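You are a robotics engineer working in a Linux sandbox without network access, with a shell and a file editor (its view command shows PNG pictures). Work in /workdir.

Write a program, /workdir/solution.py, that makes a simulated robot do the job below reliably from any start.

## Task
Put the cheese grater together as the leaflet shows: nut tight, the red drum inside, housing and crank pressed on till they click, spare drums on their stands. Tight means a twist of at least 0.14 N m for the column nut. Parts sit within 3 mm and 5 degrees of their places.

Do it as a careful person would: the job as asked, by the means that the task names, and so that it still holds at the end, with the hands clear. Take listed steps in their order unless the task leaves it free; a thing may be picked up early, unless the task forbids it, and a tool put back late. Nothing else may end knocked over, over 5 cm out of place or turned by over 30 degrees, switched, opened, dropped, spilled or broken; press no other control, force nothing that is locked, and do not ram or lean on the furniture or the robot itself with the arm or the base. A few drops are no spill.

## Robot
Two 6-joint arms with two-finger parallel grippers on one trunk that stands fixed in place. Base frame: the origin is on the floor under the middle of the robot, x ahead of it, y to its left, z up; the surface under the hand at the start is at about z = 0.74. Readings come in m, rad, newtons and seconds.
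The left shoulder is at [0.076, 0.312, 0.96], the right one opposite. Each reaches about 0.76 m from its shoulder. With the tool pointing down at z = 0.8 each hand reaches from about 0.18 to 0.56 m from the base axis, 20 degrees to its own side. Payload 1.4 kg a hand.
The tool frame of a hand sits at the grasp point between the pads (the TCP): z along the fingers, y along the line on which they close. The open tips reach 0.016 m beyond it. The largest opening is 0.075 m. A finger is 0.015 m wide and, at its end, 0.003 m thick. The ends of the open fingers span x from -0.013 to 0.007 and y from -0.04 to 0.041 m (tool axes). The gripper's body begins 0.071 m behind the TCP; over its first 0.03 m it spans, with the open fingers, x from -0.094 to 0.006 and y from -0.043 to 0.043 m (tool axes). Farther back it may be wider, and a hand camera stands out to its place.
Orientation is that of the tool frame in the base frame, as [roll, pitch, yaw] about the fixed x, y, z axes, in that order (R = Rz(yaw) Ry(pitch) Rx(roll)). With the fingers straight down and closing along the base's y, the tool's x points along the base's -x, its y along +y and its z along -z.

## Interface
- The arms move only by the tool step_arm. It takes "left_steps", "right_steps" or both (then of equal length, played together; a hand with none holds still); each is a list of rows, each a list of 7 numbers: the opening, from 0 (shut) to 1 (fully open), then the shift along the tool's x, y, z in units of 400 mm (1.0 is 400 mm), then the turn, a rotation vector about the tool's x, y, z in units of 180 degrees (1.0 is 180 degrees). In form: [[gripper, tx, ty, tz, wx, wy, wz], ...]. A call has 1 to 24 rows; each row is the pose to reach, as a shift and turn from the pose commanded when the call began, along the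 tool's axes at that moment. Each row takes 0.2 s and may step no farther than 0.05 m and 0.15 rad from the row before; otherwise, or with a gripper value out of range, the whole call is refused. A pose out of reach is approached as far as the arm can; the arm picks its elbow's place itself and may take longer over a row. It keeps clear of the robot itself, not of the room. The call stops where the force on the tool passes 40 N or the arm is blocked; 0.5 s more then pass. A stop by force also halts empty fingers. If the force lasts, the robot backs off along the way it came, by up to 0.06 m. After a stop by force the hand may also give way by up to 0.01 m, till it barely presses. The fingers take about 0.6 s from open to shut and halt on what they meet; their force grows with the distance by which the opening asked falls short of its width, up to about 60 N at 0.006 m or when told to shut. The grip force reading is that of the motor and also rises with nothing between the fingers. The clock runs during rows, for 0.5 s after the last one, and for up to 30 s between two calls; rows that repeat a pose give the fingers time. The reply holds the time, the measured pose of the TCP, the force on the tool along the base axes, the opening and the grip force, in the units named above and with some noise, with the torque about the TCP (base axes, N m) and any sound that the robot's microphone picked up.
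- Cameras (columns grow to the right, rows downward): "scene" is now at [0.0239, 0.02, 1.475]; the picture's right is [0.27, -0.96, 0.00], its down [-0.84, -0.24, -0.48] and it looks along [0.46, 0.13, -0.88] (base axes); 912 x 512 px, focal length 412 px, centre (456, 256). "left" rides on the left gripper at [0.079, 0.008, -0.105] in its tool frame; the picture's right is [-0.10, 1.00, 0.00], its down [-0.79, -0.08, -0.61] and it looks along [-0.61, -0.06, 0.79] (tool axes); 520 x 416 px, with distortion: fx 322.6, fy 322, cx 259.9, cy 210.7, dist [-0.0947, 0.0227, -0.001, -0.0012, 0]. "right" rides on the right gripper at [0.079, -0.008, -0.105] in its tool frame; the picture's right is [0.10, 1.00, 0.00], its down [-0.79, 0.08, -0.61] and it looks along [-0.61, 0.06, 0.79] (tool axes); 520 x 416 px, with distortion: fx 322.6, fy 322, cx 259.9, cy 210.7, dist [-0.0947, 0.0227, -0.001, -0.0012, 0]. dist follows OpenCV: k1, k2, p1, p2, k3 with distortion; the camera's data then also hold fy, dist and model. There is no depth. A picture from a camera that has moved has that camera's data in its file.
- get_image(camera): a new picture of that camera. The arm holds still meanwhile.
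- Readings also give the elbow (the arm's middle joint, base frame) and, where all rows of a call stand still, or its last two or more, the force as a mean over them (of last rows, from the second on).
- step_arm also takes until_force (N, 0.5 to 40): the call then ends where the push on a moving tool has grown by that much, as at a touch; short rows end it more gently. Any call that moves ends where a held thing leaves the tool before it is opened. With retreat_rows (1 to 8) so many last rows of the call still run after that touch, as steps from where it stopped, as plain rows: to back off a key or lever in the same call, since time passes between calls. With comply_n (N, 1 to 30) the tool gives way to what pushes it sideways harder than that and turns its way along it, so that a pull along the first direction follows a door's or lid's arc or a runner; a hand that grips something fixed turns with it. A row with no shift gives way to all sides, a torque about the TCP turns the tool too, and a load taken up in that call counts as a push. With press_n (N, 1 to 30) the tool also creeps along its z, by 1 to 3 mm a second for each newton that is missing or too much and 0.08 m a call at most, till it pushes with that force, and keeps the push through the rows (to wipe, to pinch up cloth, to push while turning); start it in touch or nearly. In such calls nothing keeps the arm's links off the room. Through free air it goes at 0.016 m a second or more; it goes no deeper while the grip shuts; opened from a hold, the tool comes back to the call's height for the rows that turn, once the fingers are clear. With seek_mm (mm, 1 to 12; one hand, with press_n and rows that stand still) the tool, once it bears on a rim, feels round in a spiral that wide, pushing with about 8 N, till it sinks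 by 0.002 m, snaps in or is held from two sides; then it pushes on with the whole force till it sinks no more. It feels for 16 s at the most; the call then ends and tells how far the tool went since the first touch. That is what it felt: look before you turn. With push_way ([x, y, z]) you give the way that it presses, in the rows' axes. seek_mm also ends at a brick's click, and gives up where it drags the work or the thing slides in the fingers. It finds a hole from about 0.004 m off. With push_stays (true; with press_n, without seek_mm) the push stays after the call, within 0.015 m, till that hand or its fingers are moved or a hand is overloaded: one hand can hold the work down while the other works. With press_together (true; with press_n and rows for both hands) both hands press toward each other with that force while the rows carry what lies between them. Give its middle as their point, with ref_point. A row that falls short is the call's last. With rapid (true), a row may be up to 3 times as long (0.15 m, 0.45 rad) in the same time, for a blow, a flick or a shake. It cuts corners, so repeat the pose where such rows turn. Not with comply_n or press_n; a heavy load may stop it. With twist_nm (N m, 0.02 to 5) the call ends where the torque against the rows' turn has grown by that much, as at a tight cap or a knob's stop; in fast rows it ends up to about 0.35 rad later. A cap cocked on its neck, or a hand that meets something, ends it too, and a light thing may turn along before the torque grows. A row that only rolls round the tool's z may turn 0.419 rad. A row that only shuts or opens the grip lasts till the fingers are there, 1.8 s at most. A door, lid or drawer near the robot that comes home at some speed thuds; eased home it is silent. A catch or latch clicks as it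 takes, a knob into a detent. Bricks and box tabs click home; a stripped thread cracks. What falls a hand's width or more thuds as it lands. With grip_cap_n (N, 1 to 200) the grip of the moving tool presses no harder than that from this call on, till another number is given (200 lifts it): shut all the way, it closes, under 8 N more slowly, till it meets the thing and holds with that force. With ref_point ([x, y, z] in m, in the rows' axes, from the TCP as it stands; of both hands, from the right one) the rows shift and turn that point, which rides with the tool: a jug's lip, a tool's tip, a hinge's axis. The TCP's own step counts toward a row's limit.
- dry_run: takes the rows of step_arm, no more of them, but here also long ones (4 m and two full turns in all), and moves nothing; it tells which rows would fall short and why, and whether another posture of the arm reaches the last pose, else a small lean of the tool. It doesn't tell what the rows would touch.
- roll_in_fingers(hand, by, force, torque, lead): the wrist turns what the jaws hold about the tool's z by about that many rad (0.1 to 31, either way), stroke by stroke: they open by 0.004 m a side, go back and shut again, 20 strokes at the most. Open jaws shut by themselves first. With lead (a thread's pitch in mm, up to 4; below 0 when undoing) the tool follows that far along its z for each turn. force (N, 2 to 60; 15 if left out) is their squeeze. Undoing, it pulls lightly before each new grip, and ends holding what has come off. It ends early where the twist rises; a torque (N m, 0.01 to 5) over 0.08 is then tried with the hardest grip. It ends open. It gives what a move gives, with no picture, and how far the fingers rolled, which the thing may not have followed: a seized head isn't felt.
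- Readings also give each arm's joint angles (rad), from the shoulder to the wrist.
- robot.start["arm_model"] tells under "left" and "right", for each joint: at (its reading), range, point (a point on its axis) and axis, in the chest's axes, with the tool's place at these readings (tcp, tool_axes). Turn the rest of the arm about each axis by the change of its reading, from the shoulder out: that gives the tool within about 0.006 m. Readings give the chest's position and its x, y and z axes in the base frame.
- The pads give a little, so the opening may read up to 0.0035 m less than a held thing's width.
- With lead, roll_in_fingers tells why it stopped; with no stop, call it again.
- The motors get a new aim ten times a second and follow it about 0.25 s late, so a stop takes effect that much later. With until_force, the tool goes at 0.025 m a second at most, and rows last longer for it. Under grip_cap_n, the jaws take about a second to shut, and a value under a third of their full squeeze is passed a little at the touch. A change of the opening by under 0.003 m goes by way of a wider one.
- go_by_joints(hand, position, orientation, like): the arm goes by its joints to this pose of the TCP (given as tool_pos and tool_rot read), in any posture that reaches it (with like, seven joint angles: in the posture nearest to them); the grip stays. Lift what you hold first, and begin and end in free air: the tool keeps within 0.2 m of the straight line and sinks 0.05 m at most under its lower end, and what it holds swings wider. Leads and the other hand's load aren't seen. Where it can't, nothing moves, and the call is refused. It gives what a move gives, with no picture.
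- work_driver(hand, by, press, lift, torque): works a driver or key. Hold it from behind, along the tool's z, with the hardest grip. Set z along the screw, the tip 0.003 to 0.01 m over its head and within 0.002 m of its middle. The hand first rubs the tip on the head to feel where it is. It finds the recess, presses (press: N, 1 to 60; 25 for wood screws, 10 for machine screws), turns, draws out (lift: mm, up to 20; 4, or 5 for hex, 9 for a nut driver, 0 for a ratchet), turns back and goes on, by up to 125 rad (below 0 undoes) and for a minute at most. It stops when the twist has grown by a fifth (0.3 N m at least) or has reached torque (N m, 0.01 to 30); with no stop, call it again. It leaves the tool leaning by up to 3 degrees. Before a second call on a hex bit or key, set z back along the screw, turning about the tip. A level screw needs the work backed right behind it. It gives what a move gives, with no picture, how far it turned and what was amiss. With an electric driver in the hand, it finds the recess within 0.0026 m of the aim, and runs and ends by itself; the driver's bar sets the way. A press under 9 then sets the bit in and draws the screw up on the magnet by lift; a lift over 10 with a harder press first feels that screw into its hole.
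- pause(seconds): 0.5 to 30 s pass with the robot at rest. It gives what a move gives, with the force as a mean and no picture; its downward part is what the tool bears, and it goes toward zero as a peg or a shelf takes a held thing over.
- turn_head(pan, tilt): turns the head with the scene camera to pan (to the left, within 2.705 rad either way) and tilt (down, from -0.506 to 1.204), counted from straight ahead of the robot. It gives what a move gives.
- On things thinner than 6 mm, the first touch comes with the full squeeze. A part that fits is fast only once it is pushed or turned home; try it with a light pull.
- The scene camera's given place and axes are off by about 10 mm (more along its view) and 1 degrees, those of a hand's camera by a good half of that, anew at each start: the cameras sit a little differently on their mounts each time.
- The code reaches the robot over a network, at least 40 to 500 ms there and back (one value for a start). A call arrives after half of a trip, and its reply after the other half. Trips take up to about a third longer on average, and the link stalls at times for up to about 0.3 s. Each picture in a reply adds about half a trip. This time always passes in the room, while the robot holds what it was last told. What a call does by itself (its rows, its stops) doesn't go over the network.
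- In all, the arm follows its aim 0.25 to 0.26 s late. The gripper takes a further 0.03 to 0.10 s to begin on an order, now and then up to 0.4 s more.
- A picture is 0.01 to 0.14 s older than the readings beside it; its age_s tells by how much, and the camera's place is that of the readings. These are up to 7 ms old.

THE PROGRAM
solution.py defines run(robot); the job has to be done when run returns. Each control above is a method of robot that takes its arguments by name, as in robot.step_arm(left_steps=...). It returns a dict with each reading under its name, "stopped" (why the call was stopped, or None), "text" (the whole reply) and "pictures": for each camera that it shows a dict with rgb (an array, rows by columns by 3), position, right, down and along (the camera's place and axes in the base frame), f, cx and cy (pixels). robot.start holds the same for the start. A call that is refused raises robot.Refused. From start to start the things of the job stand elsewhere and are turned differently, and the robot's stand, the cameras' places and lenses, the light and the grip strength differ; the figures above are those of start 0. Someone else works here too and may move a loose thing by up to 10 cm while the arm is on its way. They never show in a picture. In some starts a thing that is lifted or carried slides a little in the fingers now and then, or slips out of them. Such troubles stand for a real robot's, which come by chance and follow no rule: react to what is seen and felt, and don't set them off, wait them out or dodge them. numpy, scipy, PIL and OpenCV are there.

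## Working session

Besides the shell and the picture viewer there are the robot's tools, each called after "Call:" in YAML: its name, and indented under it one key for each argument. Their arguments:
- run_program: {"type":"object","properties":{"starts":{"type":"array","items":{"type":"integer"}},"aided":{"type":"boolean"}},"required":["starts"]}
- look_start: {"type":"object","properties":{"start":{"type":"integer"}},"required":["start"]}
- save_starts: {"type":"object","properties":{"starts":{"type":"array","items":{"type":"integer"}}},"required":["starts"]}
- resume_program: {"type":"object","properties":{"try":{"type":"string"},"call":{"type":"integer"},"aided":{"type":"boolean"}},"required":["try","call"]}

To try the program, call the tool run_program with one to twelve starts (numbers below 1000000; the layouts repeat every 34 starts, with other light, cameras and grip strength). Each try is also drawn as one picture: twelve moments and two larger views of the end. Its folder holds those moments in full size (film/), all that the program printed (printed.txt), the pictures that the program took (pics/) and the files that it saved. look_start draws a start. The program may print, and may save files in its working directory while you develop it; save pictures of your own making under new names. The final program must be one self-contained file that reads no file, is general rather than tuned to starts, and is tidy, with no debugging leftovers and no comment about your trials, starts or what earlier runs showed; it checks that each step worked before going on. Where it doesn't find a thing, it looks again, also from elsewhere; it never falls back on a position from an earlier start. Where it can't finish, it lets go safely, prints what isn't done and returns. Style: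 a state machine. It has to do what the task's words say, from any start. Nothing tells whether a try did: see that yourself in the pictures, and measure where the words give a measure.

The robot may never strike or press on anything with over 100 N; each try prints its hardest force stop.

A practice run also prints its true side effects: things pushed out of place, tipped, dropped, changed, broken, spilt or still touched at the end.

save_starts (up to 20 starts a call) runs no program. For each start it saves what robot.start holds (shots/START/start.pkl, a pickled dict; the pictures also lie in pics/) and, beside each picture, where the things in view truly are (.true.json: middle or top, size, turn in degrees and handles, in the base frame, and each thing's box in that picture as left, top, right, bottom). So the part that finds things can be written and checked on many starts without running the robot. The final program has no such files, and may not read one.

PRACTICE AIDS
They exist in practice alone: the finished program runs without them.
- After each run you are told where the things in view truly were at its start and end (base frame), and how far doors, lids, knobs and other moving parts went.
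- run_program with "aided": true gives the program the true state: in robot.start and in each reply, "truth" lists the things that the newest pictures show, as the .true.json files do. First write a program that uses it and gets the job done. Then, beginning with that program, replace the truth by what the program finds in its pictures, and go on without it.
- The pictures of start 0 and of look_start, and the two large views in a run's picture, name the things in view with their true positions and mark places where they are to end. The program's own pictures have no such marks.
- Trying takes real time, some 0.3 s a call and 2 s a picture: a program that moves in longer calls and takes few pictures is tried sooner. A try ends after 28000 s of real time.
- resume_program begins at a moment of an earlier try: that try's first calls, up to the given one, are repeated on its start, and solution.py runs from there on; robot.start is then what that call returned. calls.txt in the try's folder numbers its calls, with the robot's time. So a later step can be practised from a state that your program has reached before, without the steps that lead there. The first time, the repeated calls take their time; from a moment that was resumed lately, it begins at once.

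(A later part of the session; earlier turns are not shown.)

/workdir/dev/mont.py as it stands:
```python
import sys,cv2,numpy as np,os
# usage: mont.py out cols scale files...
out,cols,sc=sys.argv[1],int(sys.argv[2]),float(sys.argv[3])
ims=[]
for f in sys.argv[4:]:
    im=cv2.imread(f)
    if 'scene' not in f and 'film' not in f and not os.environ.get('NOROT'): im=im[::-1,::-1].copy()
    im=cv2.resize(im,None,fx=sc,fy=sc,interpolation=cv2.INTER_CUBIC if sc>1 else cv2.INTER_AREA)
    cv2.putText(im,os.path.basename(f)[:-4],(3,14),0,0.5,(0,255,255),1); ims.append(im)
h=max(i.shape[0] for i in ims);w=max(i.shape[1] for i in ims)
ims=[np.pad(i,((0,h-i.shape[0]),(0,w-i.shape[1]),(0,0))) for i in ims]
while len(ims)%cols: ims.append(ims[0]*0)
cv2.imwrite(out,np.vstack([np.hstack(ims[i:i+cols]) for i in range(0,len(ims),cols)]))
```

Call:
run_program:
  starts: [374,375,376,377,378,379,380,381,382,383]

```text
start 374: the program ran to its end; ended at 1091 s after 512 calls; force stops 0; side effects: none; picture: runs/048_start374/film.png
truly, at the start (base frame, m): grater column middle [0.502, -0.107, 0.795], turned -9.0 degrees; coarse drum middle [0.407, 0.332, 0.784], turned 167.0 degrees; fine drum middle [0.359, 0.167, 0.802], turned 40.0 degrees; medium drum middle [0.314, 0.554, 0.795], turned 171.0 degrees; feed chute middle [0.488, -0.309, 0.779], turned -11.0 degrees; food pusher middle [0.342, 0.432, 0.793], turned 142.0 degrees; catch cup middle [0.433, 0.596, 0.766], turned 24.0 degrees; column nut middle [0.52, -0.204, 0.761], turned 131.0 degrees; grater housing middle [0.377, -0.309, 0.801], turned 104.0 degrees; grater crank middle [0.399, -0.116, 0.763], turned 0.0 degrees; grater board middle [0.497, 0.112, 0.759], turned -90.0 degrees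; grater base middle [0.552, 0.112, 0.768], turned -90.0 degrees
truly, at the end (base frame, m): grater column middle [0.558, 0.056, 0.809], turned -90.0 degrees; coarse drum middle [0.517, 0.052, 0.883], turned 180.0 degrees; fine drum middle [0.597, 0.207, 0.816], turned -15.0 degrees; medium drum middle [0.596, 0.138, 0.816], turned 65.0 degrees; feed chute middle [0.517, 0.057, 0.946], turned -90.0 degrees; food pusher middle [0.517, 0.056, 0.955], turned 89.0 degrees; catch cup middle [0.517, 0.136, 0.792], turned -53.0 degrees; column nut middle [0.599, 0.056, 0.781], turned 54.0 degrees; grater housing middle [0.517, 0.054, 0.881], turned -90.0 degrees; grater crank middle [0.516, -0.012, 0.856], turned -175.0 degrees
The grater is assembled.

start 375: the program ran to its end; ended at 815 s after 382 calls; force stops 0; side effects: none; picture: runs/048_start375/film.png
truly, at the start (base frame, m): grater column middle [0.458, -0.283, 0.795], turned -90.0 degrees; coarse drum middle [0.307, 0.132, 0.784], turned 78.0 degrees; fine drum middle [0.461, 0.132, 0.802], turned 78.0 degrees; medium drum middle [0.289, 0.437, 0.767], turned 165.0 degrees; feed chute middle [0.344, -0.501, 0.779], turned 99.0 degrees; food pusher middle [0.371, 0.235, 0.793], turned 115.0 degrees; catch cup middle [0.483, 0.332, 0.778], turned 95.0 degrees; column nut middle [0.34, -0.06, 0.761], turned -116.0 degrees; grater housing middle [0.292, -0.409, 0.801], turned -165.0 degrees; grater crank middle [0.299, -0.316, 0.763], turned 0.0 degrees; green napkin middle [0.349, 0.583, 0.76], its own corners [[0.371, 0.568, 0.74], [0.333, 0.462, 0.741], [0.396, 0.543, 0.751], [0.332, 0.727, 0.741]], 18% lying open; grater board middle [0.397, -0.088, 0.759], turned -90.0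 degrees; grater base middle [0.452, -0.088, 0.768], turned -90.0 degrees; red striped towel middle [0.605, 0.532, 0.759], its own corners [[0.58, 0.619, 0.753], [0.514, 0.499, 0.741], [0.592, 0.423, 0.742], [0.778, 0.571, 0.742]], 31% lying open
truly, at the end (base frame, m): grater column middle [0.457, -0.143, 0.809], turned -90.0 degrees; coarse drum middle [0.416, -0.148, 0.883], turned 180.0 degrees; fine drum middle [0.495, 0.008, 0.816], turned 56.0 degrees; medium drum middle [0.495, -0.062, 0.816], turned 68.0 degrees; feed chute middle [0.416, -0.143, 0.946], turned 90.0 degrees; food pusher middle [0.416, -0.143, 0.955], turned 90.0 degrees; catch cup middle [0.415, -0.063, 0.792], turned 55.0 degrees; column nut middle [0.498, -0.143, 0.781], turned 122.0 degrees; grater housing middle [0.416, -0.146, 0.881], turned -90.0 degrees; grater crank middle [0.421, -0.212, 0.857], turned -2.0 degrees; green napkin middle [0.347, 0.58, 0.757], its own corners [[0.369, 0.568, 0.741], [0.331, 0.461, 0.741], [0.396, 0.538, 0.746], [0.331, 0.726, 0.741]], 19% lying open
Trouble: stopped in row 8 (left hand): the held thing left the tool; the commanded pose is now the measured one.
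The grater is assembled.

start 376: the program ran to its end; ended at 962 s after 488 calls; force stops 0; side effects: none; picture: runs/048_start376/film.png
truly, at the start (base frame, m): grater column middle [0.532, -0.314, 0.795], turned 136.0 degrees; coarse drum middle [0.407, 0.332, 0.784], turned 65.0 degrees; medium drum middle [0.491, 0.483, 0.802], turned 75.0 degrees; feed chute middle [0.481, -0.16, 0.779], turned -90.0 degrees; food pusher middle [0.494, 0.308, 0.793], turned -47.0 degrees; catch cup middle [0.397, 0.227, 0.778], turned 25.0 degrees; column nut middle [0.43, 0.006, 0.761], turned -134.0 degrees; grater housing middle [0.603, -0.085, 0.801], turned -79.0 degrees; grater crank middle [0.4, -0.116, 0.763], turned 0.0 degrees; grater board middle [0.497, 0.112, 0.759], turned -90.0 degrees; grater base middle [0.552, 0.112, 0.768], turned -90.0 degrees
truly, at the end (base frame, m): grater column middle [0.558, 0.055, 0.809], turned -90.0 degrees; coarse drum middle [0.517, 0.051, 0.883], turned 179.0 degrees; fine drum middle [0.596, 0.206, 0.816], turned 138.0 degrees; medium drum middle [0.597, 0.136, 0.816], turned 146.0 degrees; feed chute middle [0.517, 0.056, 0.946], turned -90.0 degrees; food pusher middle [0.517, 0.056, 0.955], turned -88.0 degrees; catch cup middle [0.517, 0.136, 0.792], turned 26.0 degrees; column nut middle [0.599, 0.055, 0.781], turned -27.0 degrees; grater housing middle [0.517, 0.053, 0.881], turned -91.0 degrees; grater crank middle [0.517, -0.013, 0.856], turned -6.0 degrees
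The grater is assembled.

start 377: the program ran to its end; ended at 891 s after 378 calls; force stops 0; side effects: none; picture: runs/048_start377/film.png
truly, at the start (base frame, m): grater column middle [0.285, -0.411, 0.795], turned -93.0 degrees; coarse drum middle [0.307, 0.232, 0.784], turned 25.0 degrees; fine drum middle [0.298, 0.379, 0.802], turned -46.0 degrees; medium drum middle [0.489, 0.251, 0.802], turned 16.0 degrees; feed chute middle [0.454, -0.257, 0.779], turned 64.0 degrees; food pusher middle [0.262, 0.079, 0.793], turned -164.0 degrees; catch cup middle [0.446, 0.432, 0.778], turned -72.0 degrees; column nut middle [0.303, -0.006, 0.761], turned 135.0 degrees; grater housing middle [0.438, -0.376, 0.801], turned -4.0 degrees; grater crank middle [0.299, -0.216, 0.763], turned 0.0 degrees; grater board middle [0.397, 0.012, 0.759], turned -90.0 degrees; grater base middle [0.452, 0.012, 0.768], turned -90.0 degrees; grater leaflet middle [0.687, 0.044, 0.873], turned -87.0 degrees
truly, at the end (base frame, m): grater column middle [0.45, -0.048, 0.809], turned -93.0 degrees; coarse drum middle [0.409, -0.05, 0.883], turned 177.0 degrees; fine drum middle [0.495, 0.1, 0.816], turned 113.0 degrees; medium drum middle [0.492, 0.03, 0.816], turned 4.0 degrees; feed chute middle [0.409, -0.045, 0.946], turned 87.0 degrees; food pusher middle [0.409, -0.046, 0.955], turned 86.0 degrees; catch cup middle [0.412, 0.033, 0.792], turned -157.0 degrees; column nut middle [0.491, -0.05, 0.781], turned 176.0 degrees; grater housing middle [0.409, -0.049, 0.881], turned -93.0 degrees; grater crank middle [0.41, -0.115, 0.857], turned -6.0 degrees; green napkin middle [0.35, 0.683, 0.76], its own corners [[0.371, 0.668, 0.74], [0.333, 0.562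, 0.741], [0.396, 0.643, 0.751], [0.332, 0.827, 0.741]], 18% lying open
Trouble: stopped in row 4 (left hand): the held thing left the tool; the commanded pose is now the measured one.
The grater is assembled.

start 378: the program ran to its end; ended at 959 s after 408 calls; force stops 0; side effects: none; picture: runs/048_start378/film.png
truly, at the start (base frame, m): grater column middle [0.381, -0.299, 0.795], turned 125.0 degrees; coarse drum middle [0.257, 0.332, 0.784], turned 0.0 degrees; fine drum middle [0.46, 0.311, 0.802], turned 91.0 degrees; medium drum middle [0.47, 0.49, 0.802], turned 142.0 degrees; feed chute middle [0.333, -0.196, 0.779], turned 164.0 degrees; food pusher middle [0.286, 0.485, 0.793], turned -80.0 degrees; catch cup middle [0.37, 0.398, 0.778], turned 26.0 degrees; column nut middle [0.278, 0.103, 0.761], turned -50.0 degrees; grater housing middle [0.483, -0.091, 0.801], turned 88.0 degrees; grater crank middle [0.249, -0.116, 0.763], turned 0.0 degrees; green napkin middle [0.3, 0.783, 0.76], its own corners [[0.321, 0.768, 0.74], [0.283, 0.662, 0.741], [0.346, 0.743, 0.751], [0.282, 0.927, 0.741]], 18% lying open
truly, at the end (base frame, m): grater column middle [0.407, 0.058, 0.809], turned -90.0 degrees; coarse drum middle [0.366, 0.053, 0.883], turned -180.0 degrees; fine drum middle [0.446, 0.208, 0.816], turned 60.0 degrees; medium drum middle [0.446, 0.138, 0.816], turned 87.0 degrees; feed chute middle [0.366, 0.058, 0.946], turned 90.0 degrees; food pusher middle [0.366, 0.058, 0.955], turned -90.0 degrees; catch cup middle [0.366, 0.137, 0.792], turned 3.0 degrees; column nut middle [0.449, 0.058, 0.781], turned -86.0 degrees; grater housing middle [0.366, 0.055, 0.881], turned -89.0 degrees; grater crank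 middle [0.371, -0.011, 0.857], turned -4.0 degrees; green napkin middle [0.3, 0.783, 0.76], its own corners [[0.321, 0.768, 0.74], [0.283, 0.662, 0.741], [0.346, 0.743, 0.751], [0.282, 0.927, 0.741]], 18% lying open
The grater is assembled.

start 379: the program ran to its end; ended at 752 s after 326 calls; force stops 0; side effects: none; picture: runs/048_start379/film.png
truly, at the start (base frame, m): grater column middle [0.252, 0.004, 0.795], turned 15.0 degrees; coarse drum middle [0.307, 0.232, 0.784], turned 64.0 degrees; fine drum middle [0.509, 0.295, 0.802], turned -75.0 degrees; medium drum middle [0.403, 0.29, 0.802], turned -21.0 degrees; feed chute middle [0.402, -0.257, 0.779], turned 23.0 degrees; food pusher middle [0.275, 0.332, 0.793], turned -122.0 degrees; catch cup middle [0.455, 0.503, 0.766], turned -1.0 degrees; column nut middle [0.317, -0.292, 0.761], turned 3.0 degrees; grater housing middle [0.414, -0.349, 0.801], turned -9.0 degrees; grater crank middle [0.299, -0.216, 0.763], turned 0.0 degrees; grater board middle [0.397, 0.012, 0.759], turned -90.0 degrees; grater base middle [0.452, 0.012, 0.768], turned -90.0 degrees
truly, at the end (base frame, m): grater column middle [0.456, -0.044, 0.809], turned -91.0 degrees; coarse drum middle [0.415, -0.047, 0.883], turned 179.0 degrees; fine drum middle [0.495, 0.106, 0.816], turned -110.0 degrees; medium drum middle [0.495, 0.037, 0.816], turned 118.0 degrees; feed chute middle [0.415, -0.043, 0.946], turned 90.0 degrees; food pusher middle [0.415, -0.043, 0.955], turned 90.0 degrees; catch cup middle [0.415, 0.036, 0.792], turned -104.0 degrees; column nut middle [0.497, -0.044, 0.781], turned -153.0 degrees; grater housing middle [0.415, -0.046, 0.881], turned -91.0 degrees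; grater crank middle [0.419, -0.111, 0.857], turned -3.0 degrees; green napkin middle [0.35, 0.683, 0.76], its own corners [[0.371, 0.668, 0.74], [0.333, 0.562, 0.741], [0.396, 0.643, 0.751], [0.332, 0.827, 0.741]], 18% lying open
The grater is assembled.

start 380: the program ran to its end; ended at 822 s after 343 calls; force stops 0; side effects: none; picture: runs/048_start380/film.png
truly, at the start (base frame, m): grater column middle [0.557, -0.268, 0.795], turned 6.0 degrees; coarse drum middle [0.357, 0.332, 0.784], turned 36.0 degrees; fine drum middle [0.469, 0.392, 0.802], turned 128.0 degrees; medium drum middle [0.561, 0.491, 0.802], turned 149.0 degrees; feed chute middle [0.55, -0.133, 0.779], turned -89.0 degrees; food pusher middle [0.286, 0.518, 0.793], turned 51.0 degrees; catch cup middle [0.424, 0.569, 0.766], turned -128.0 degrees; column nut middle [0.264, 0.246, 0.749], turned -24.0 degrees; grater housing middle [0.409, -0.418, 0.769], turned 36.0 degrees; grater crank middle [0.349, -0.116, 0.763], turned 0.0 degrees; grater board middle [0.447, 0.112, 0.759], turned -90.0 degrees; grater base middle [0.502, 0.112, 0.768], turned -90.0 degrees; green napkin middle [0.4, 0.783, 0.76], its own corners [[0.421, 0.768, 0.74], [0.383, 0.662, 0.741], [0.446, 0.743, 0.751], [0.382, 0.927, 0.741]], 18% lying open
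truly, at the end (base frame, m): grater column middle [0.507, 0.057, 0.809], turned -90.0 degrees; coarse drum middle [0.466, 0.053, 0.883], turned 180.0 degrees; fine drum middle [0.546, 0.207, 0.816], turned -52.0 degrees; medium drum middle [0.547, 0.138, 0.816], turned 70.0 degrees; feed chute middle [0.466, 0.058, 0.946], turned -89.0 degrees; food pusher middle [0.466, 0.057, 0.955], turned -88.0 degrees; catch cup middle [0.466, 0.136, 0.792], turned 152.0 degrees; column nut middle [0.548, 0.057, 0.781], turned -171.0 degrees; grater housing middle [0.466, 0.054, 0.881], turned -90.0 degrees; grater crank middle [0.47, -0.011, 0.857], turned -4.0 degrees
The grater is assembled.

start 381: the program ran to its end; ended at 906 s after 366 calls; force stops 0; side effects: none; picture: runs/048_start381/film.png
truly, at the start (base frame, m): grater column middle [0.508, -0.133, 0.795], turned -90.0 degrees; coarse drum middle [0.357, 0.282, 0.784], turned 0.0 degrees; fine drum middle [0.445, 0.283, 0.802], turned -116.0 degrees; medium drum middle [0.568, 0.406, 0.802], turned -169.0 degrees; feed chute middle [0.44, -0.345, 0.779], turned -31.0 degrees; food pusher middle [0.295, 0.466, 0.793], turned -139.0 degrees; catch cup middle [0.48, 0.432, 0.778], turned 139.0 degrees; column nut middle [0.32, 0.065, 0.761], turned 33.0 degrees; grater housing middle [0.447, -0.211, 0.801], turned 81.0 degrees; grater crank middle [0.349, -0.166, 0.763], turned 0.0 degrees; grater board middle [0.447, 0.062, 0.759], turned -90.0 degrees; grater base middle [0.502, 0.062, 0.768], turned -90.0 degrees; green napkin middle [0.399, 0.733, 0.76], its own corners [[0.421, 0.718, 0.74], [0.383, 0.613, 0.741], [0.446, 0.693, 0.751], [0.382, 0.877, 0.741]], 18% lying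 open
truly, at the end (base frame, m): grater column middle [0.506, 0.005, 0.809], turned -91.0 degrees; coarse drum middle [0.465, 0.001, 0.883], turned 179.0 degrees; fine drum middle [0.548, 0.155, 0.816], turned -90.0 degrees; medium drum middle [0.546, 0.085, 0.816], turned 141.0 degrees; feed chute middle [0.465, 0.005, 0.946], turned -91.0 degrees; food pusher middle [0.466, 0.005, 0.955], turned 90.0 degrees; catch cup middle [0.466, 0.084, 0.792], turned 114.0 degrees; column nut middle [0.548, 0.004, 0.781], turned -87.0 degrees; grater housing middle [0.465, 0.002, 0.881], turned -91.0 degrees; grater crank middle [0.466, -0.063, 0.856], turned -5.0 degrees
The grater is assembled.

start 382: the program ran to its end; ended at 894 s after 394 calls; force stops 0; side effects: none; picture: runs/048_start382/film.png
truly, at the start (base frame, m): grater column middle [0.206, -0.197, 0.795], turned 1.0 degrees; coarse drum middle [0.257, 0.132, 0.784], turned 78.0 degrees; fine drum middle [0.335, 0.2, 0.802], turned -86.0 degrees; medium drum middle [0.456, 0.133, 0.802], turned -7.0 degrees; feed chute middle [0.225, -0.514, 0.779], turned 51.0 degrees; food pusher middle [0.362, 0.133, 0.793], turned 176.0 degrees; catch cup middle [0.383, 0.317, 0.778], turned 159.0 degrees; column nut middle [0.338, -0.346, 0.761], turned -56.0 degrees; grater housing middle [0.432, -0.488, 0.801], turned -164.0 degrees; grater crank middle [0.25, -0.316, 0.763], turned 0.0 degrees; grater board middle [0.347, -0.088, 0.759], turned -90.0 degrees; grater base middle [0.402, -0.088, 0.768], turned -90.0 degrees
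truly, at the end (base frame, m): grater column middle [0.405, -0.142, 0.809], turned -91.0 degrees; coarse drum middle [0.364, -0.146, 0.883], turned 179.0 degrees; fine drum middle [0.444, 0.008, 0.816], turned 42.0 degrees; medium drum middle [0.443, -0.062, 0.816], turned -122.0 degrees; feed chute middle [0.364, -0.142, 0.946], turned 89.0 degrees; food pusher middle [0.364, -0.141, 0.955], turned 89.0 degrees; catch cup middle [0.364, -0.062, 0.792], turned 11.0 degrees; column nut middle [0.446, -0.142, 0.781], turned -33.0 degrees; grater housing middle [0.364, -0.144, 0.881], turned -91.0 degrees; grater crank middle [0.365, -0.21, 0.856], turned -4.0 degrees; green napkin middle [0.299, 0.583, 0.76], its own corners [[0.321, 0.568, 0.74], [0.283, 0.463, 0.741], [0.346, 0.543, 0.751], [0.282, 0.727, 0.741]], 18% lying open
Trouble: stopped in row 11 (right hand): the held thing left the tool; the commanded pose is now the measured one.
Trouble: stopped in row 4 (right hand): the held thing left the tool; the commanded pose is now the measured one.
The grater is assembled.

start 383: the program ran to its end; ended at 1524 s after 641 calls; force stops 0; side effects: none; picture: runs/048_start383/film.png
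truly, at the start (base frame, m): grater column middle [0.397, -0.347, 0.795], turned 0.0 degrees; coarse drum middle [0.457, 0.232, 0.784], turned 83.0 degrees; fine drum middle [0.411, 0.531, 0.767], turned 1.0 degrees; medium drum middle [0.407, 0.356, 0.802], turned 157.0 degrees; feed chute middle [0.545, -0.393, 0.779], turned 169.0 degrees; food pusher middle [0.554, 0.258, 0.793], turned 143.0 degrees; catch cup middle [0.642, 0.227, 0.778], turned -12.0 degrees; column nut middle [0.487, -0.037, 0.761], turned 175.0 degrees; grater housing middle [0.634, -0.366, 0.801], turned -14.0 degrees; grater crank middle [0.449, -0.216, 0.763], turned 0.0 degrees; green napkin middle [0.5, 0.683, 0.76], its own corners [[0.521, 0.668, 0.74], [0.483, 0.562, 0.741], [0.546, 0.643, 0.751], [0.482, 0.826, 0.741]], 18% lying open
truly, at the end (base frame, m): grater column middle [0.6, -0.045, 0.809], turned -92.0 degrees; coarse drum middle [0.559, -0.048, 0.883], turned 177.0 degrees; fine drum middle [0.644, 0.104, 0.816], turned -128.0 degrees; medium drum middle [0.642, 0.034, 0.816], turned -142.0 degrees; feed chute middle [0.559, -0.044, 0.946], turned -93.0 degrees; food pusher middle [0.56, -0.044, 0.955], turned 87.0 degrees; catch cup middle [0.561, 0.036, 0.792], turned -107.0 degrees; column nut middle [0.641, -0.047, 0.781], turned 35.0 degrees; grater housing middle [0.559, -0.046, 0.881], turned -93.0 degrees; grater crank middle [0.556, -0.112, 0.856], turned -24.0 degrees
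The grater is assembled.
```

```bash
cd /workdir && cat > /tmp/m.py <<'E'
import numpy as np,cv2,glob
# true end centres (mm): column, red, green, blue, chute, pusher, cup, nut, housing, crank
E={374:[(558,56,809),(517,52,883),(597,207,816),(596,138,816),(517,57,946),(517,56,955),(517,136,792),(599,56,781),(517,54,881),(516,-12,856)],
375:[(457,-143,809),(416,-148,883),(495,8,816),(495,-62,816),(416,-143,946),(416,-143,955),(415,-63,792),(498,-143,781),(416,-146,881),(421,-212,857)],
376:[(558,55,809),(517,51,883),(596,206,816),(597,136,816),(517,56,946),(517,56,955),(517,136,792),(599,55,781),(517,53,881),(517,-13,856)],
377:[(450,-48,809),(409,-50,883),(495,100,816),(492,30,816),(409,-45,946),(409,-46,955),(412,33,792),(491,-50,781),(409,-49,881),(410,-115,857)],
378:[(407,58,809),(366,53,883),(446,208,816),(446,138,816),(366,58,946),(366,58,955),(366,137,792),(449,58,781),(366,55,881),(371,-11,857)],
379:[(456,-44,809),(415,-47,883),(495,106,816),(495,37,816),(415,-43,946),(415,-43,955),(415,36,792),(497,-44,781),(415,-46,881),(419,-111,857)],
380:[(507,57,809),(466,53,883),(546,207,816),(547,138,816),(466,58,946),(466,57,955),(466,136,792),(548,57,781),(466,54,881),(470,-11,857)],
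381:[(506,5,809),(465,1,883),(548,155,816),(546,85,816),(465,5,946),(466,5,955),(466,84,792),(548,4,781),(465,2,881),(466,-63,856)],
382:[(405,-142,809),(364,-146,883),(444,8,816),(443,-62,816),(364,-142,946),(364,-141,955),(364,-62,792),(446,-142,781),(364,-144,881),(365,-210,856)],
383:[(600,-45,809),(559,-48,883),(644,104,816),(642,34,816),(559,-44,946),(560,-44,955),(561,36,792),(641,-47,781),(559,-46,881),(556,-112,856)]}
P=np.array(list(E.values()),float); Z=P[...,0]+1j*P[...,1]; Z-=Z[:,:9].mean(1,keepdims=True); ref=Z[0]
for _ in range(3):
    Z*=np.exp(-1j*np.angle((Z[:,:9]*ref[:9].conj()).sum(1)))[:,None]; ref=Z.mean(0)
for i,n in enumerate('column red green blue chute pusher cup nut housing'.split()): print(n,'largest spread %.1f mm, z'%abs(Z[:,i]-ref[i]).max(),set(P[:,i,2].tolist()))
print('crank along its shaft from the drum',np.round((Z[:,9]-Z[:,1]).imag,1))
ims=[]
for s in E:
    im=cv2.imread(sorted(glob.glob(f'runs/048_start{s}/pics/*_scene.png'))[-1]); h=cv2.cvtColor(im,cv2.COLOR_BGR2HSV)
    ys,xs=np.nonzero((h[...,0]>95)&(h[...,0]<125)&(h[...,1]>110)&(h[...,2]>50)); cx,cy=int(np.median(xs))+12,int(np.median(ys))+10
    c=cv2.resize(im[max(cy-60,0):max(cy-60,0)+120,cx-75:cx+75],None,fx=2.1,fy=2.1,interpolation=cv2.INTER_CUBIC); cv2.putText(c,str(s),(3,16),0,.6,(0,255,255),2); ims.append(c)
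cv2.imwrite('v/b.png',np.vstack([np.hstack(ims[:5]),np.hstack(ims[5:])]))
E
python3 /tmp/m.py; for s in 375 377 382; do echo $s; ls runs/048_start$s/pics | grep png | sed 's/.png//;s/_right/r/;s/_left/l/;s/_scene/S/' | tr '\n' ' '; echo; done; grep -nE "open\(|pickle|truth|import " solution.py; grep -nE "^\s*#|  # " solution.py | grep -v -- "-----" | head -50
```

```text
column largest spread 0.6 mm, z {809.0}
red largest spread 0.7 mm, z {883.0}
green largest spread 1.1 mm, z {816.0}
blue largest spread 1.1 mm, z {816.0}
chute largest spread 0.9 mm, z {946.0}
pusher largest spread 0.8 mm, z {955.0}
cup largest spread 0.9 mm, z {792.0}
nut largest spread 0.8 mm, z {781.0}
housing largest spread 0.6 mm, z {881.0}
crank along its shaft from the drum [-64.  -64.  -64.  -64.9 -64.  -64.  -64.  -64.  -64.  -64.1]
375
000l 000r 000S 006S 010l 013l 015l 018l 022r 025r 027r 030r 031S 033r 036r 041r 043r 045r 054r 055S 057l 063r 064S 068r 070r 076r 078r 083r 089r 101r 110r 119r 127r 136r 145r 153r 158r 169r 170S 173l 175l 179l 182l 185l 189l 190S 192l 194l 199l 208S 210l 212l 214l 219l 222l 228l 233r 239r 242r 247r 251r 252S 254r 256r 261r 263r 268r 276r 277S 280l 282l 288l 289S 291l 295l 305l 312l 313S 316r 318r 320r 322r 327r 329r 332l 339r 348r 349S 352r 354r 359r 361r 364r 368r 369S 372l 374l 379l 380S 382l 384l 392l 393S 395l 397l 403l 405l 406S 409l 410S 415l 416S 419S 
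377
000l 000r 000S 006S 010l 013l 015l 018l 022r 024r 027r 029r 030S 032r 036r 041r 043r 048r 057r 058S 060r 063r 067r 070r 074r 082r 083S 085l 092r 104r 113r 122r 130r 139r 147r 156r 160r 172r 173S 176l 178l 182l 185l 187l 191l 192S 194l 196l 200l 202l 205l 210l 211S 214r 216r 222r 224r 227r 235r 236S 239l 241l 253S 255l 257l 259l 263l 265l 268l 279l 283l 284S 288r 290r 292r 294r 300r 303r 305l 309r 318r 328r 337r 340r 341S 344r 346r 352r 354r 358r 363r 364S 367l 371r 377r 380r 382r 392r 394r 395S 398l 400l 404l 406l 408l 413l 417S 
382
000l 000r 000S 006S 010l 013l 015l 016S 018l 023r 025r 028r 030r 031S 033r 036r 040r 051S 054r 057r 060r 064r 067r 069r 076r 077S 081l 085r 086S 090r 093r 097r 101r 104r 110r 123r 132r 140r 149r 157r 165r 174r 178r 190r 191S 194l 196l 201l 204l 206l 210l 211S 213l 215l 219l 221l 226l 230l 231S 234r 236r 248S 250r 252r 255r 260r 262r 264r 272r 273S 276l 278l 284l 286l 289l 300l 305l 306S 309r 311r 313r 315r 319r 321r 328r 330r 332r 334r 340r 342r 344l 350r 360r 361S 364r 366r 370r 372r 374r 378r 379S 382l 385r 390r 392r 394r 404r 405S 408l 410l 416l 419l 420S 423l 424S 429l 432S 
9:import re
10:from contextlib import suppress
11:from itertools import product
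13:import cv2
14:import numpy as np
15:from scipy.linalg import block_diag
16:from scipy.spatial import cKDTree
17:from scipy.spatial.transform import Rotation
26:# Rigid motions
121:# Arm kinematics
202:# Meshes and the edges that they show
335:# Pictures
495:# The kit: shapes in mm, each in its own axes with z up from its underside
621:# A colour is log(red / green) and log(green / blue) beside the board's, and their deviations.
659:# What is known of the arms, the cameras and the things: one Kalman filter
830:# Fitting a shape to the edges in a picture
969:# The robot's own shape; the hand is given in mm in the tool's axes
975:FINGER_SECTIONS = [  # z, back x, front x at the pad, front x at the outside, thickness
1069:# The room as the cameras show it
1469:# Planning: clearances, grasps, paths and places to look from
1812:# Moving the arms
1978:# Looking
2111:# Handling the parts
2457:# The job
```

View /workdir/v/b.png

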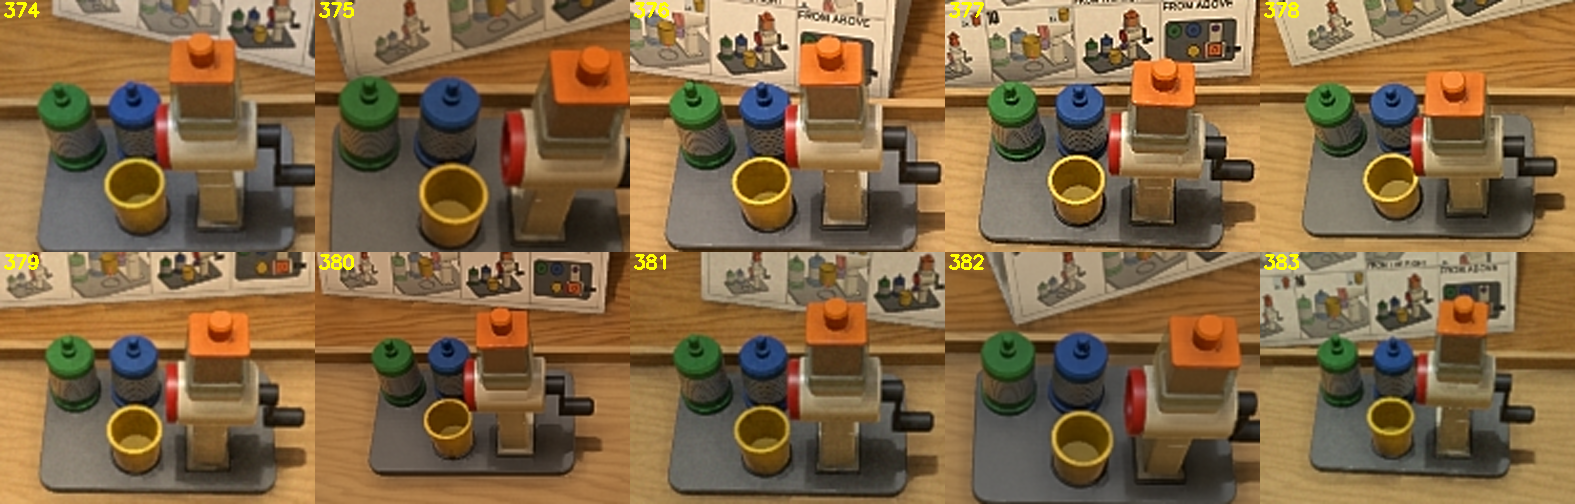

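```bash
cd /workdir && A=runs/048_start375/pics; B=runs/048_start377/pics; C=runs/048_start382/pics; python3 dev/mont.py v/a.png 4 0.7 $A/199_left.png $A/210_left.png $B/241_left.png $B/255_left.png $C/040_right.png $C/054_right.png $C/236_right.png $C/250_right.png; cmp solution.py runs/048_start383/solution.py && echo same; grep -c "left the tool" runs/04[5-8]_*/printed.txt | grep -v ":0"
```

```text
same
runs/045_start355/printed.txt:1
runs/046_start367/printed.txt:2
runs/048_start375/printed.txt:1
runs/048_start377/printed.txt:1
runs/048_start382/printed.txt:2
```

View /workdir/v/a.png

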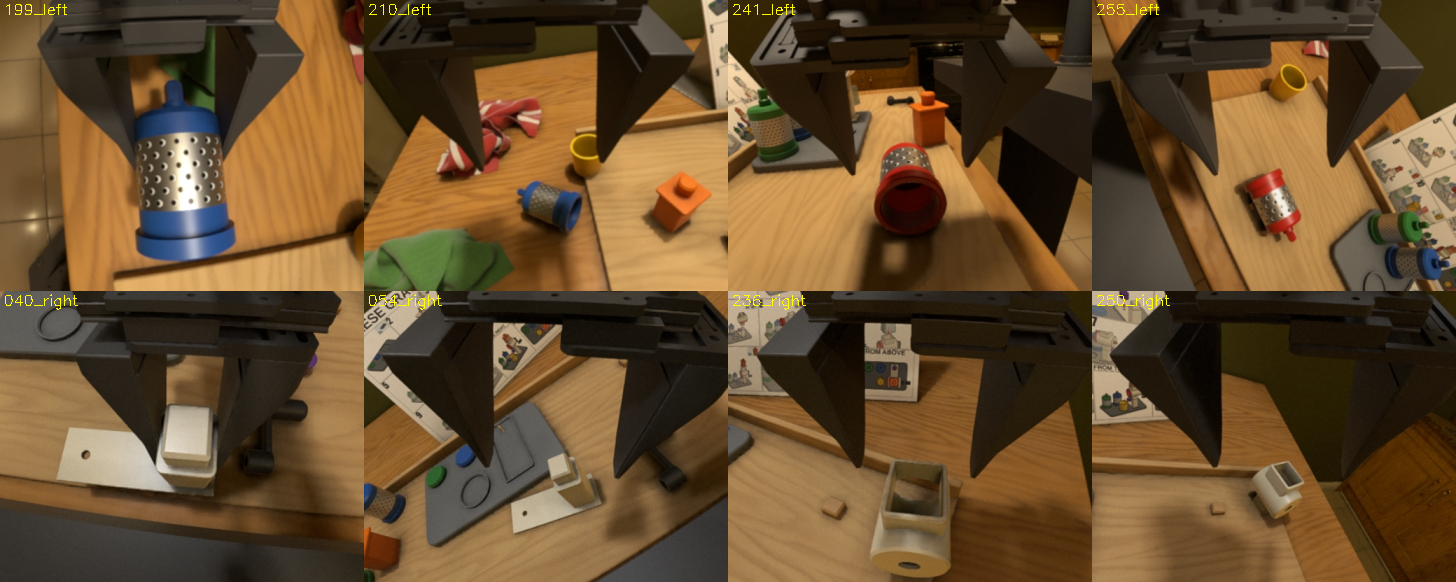

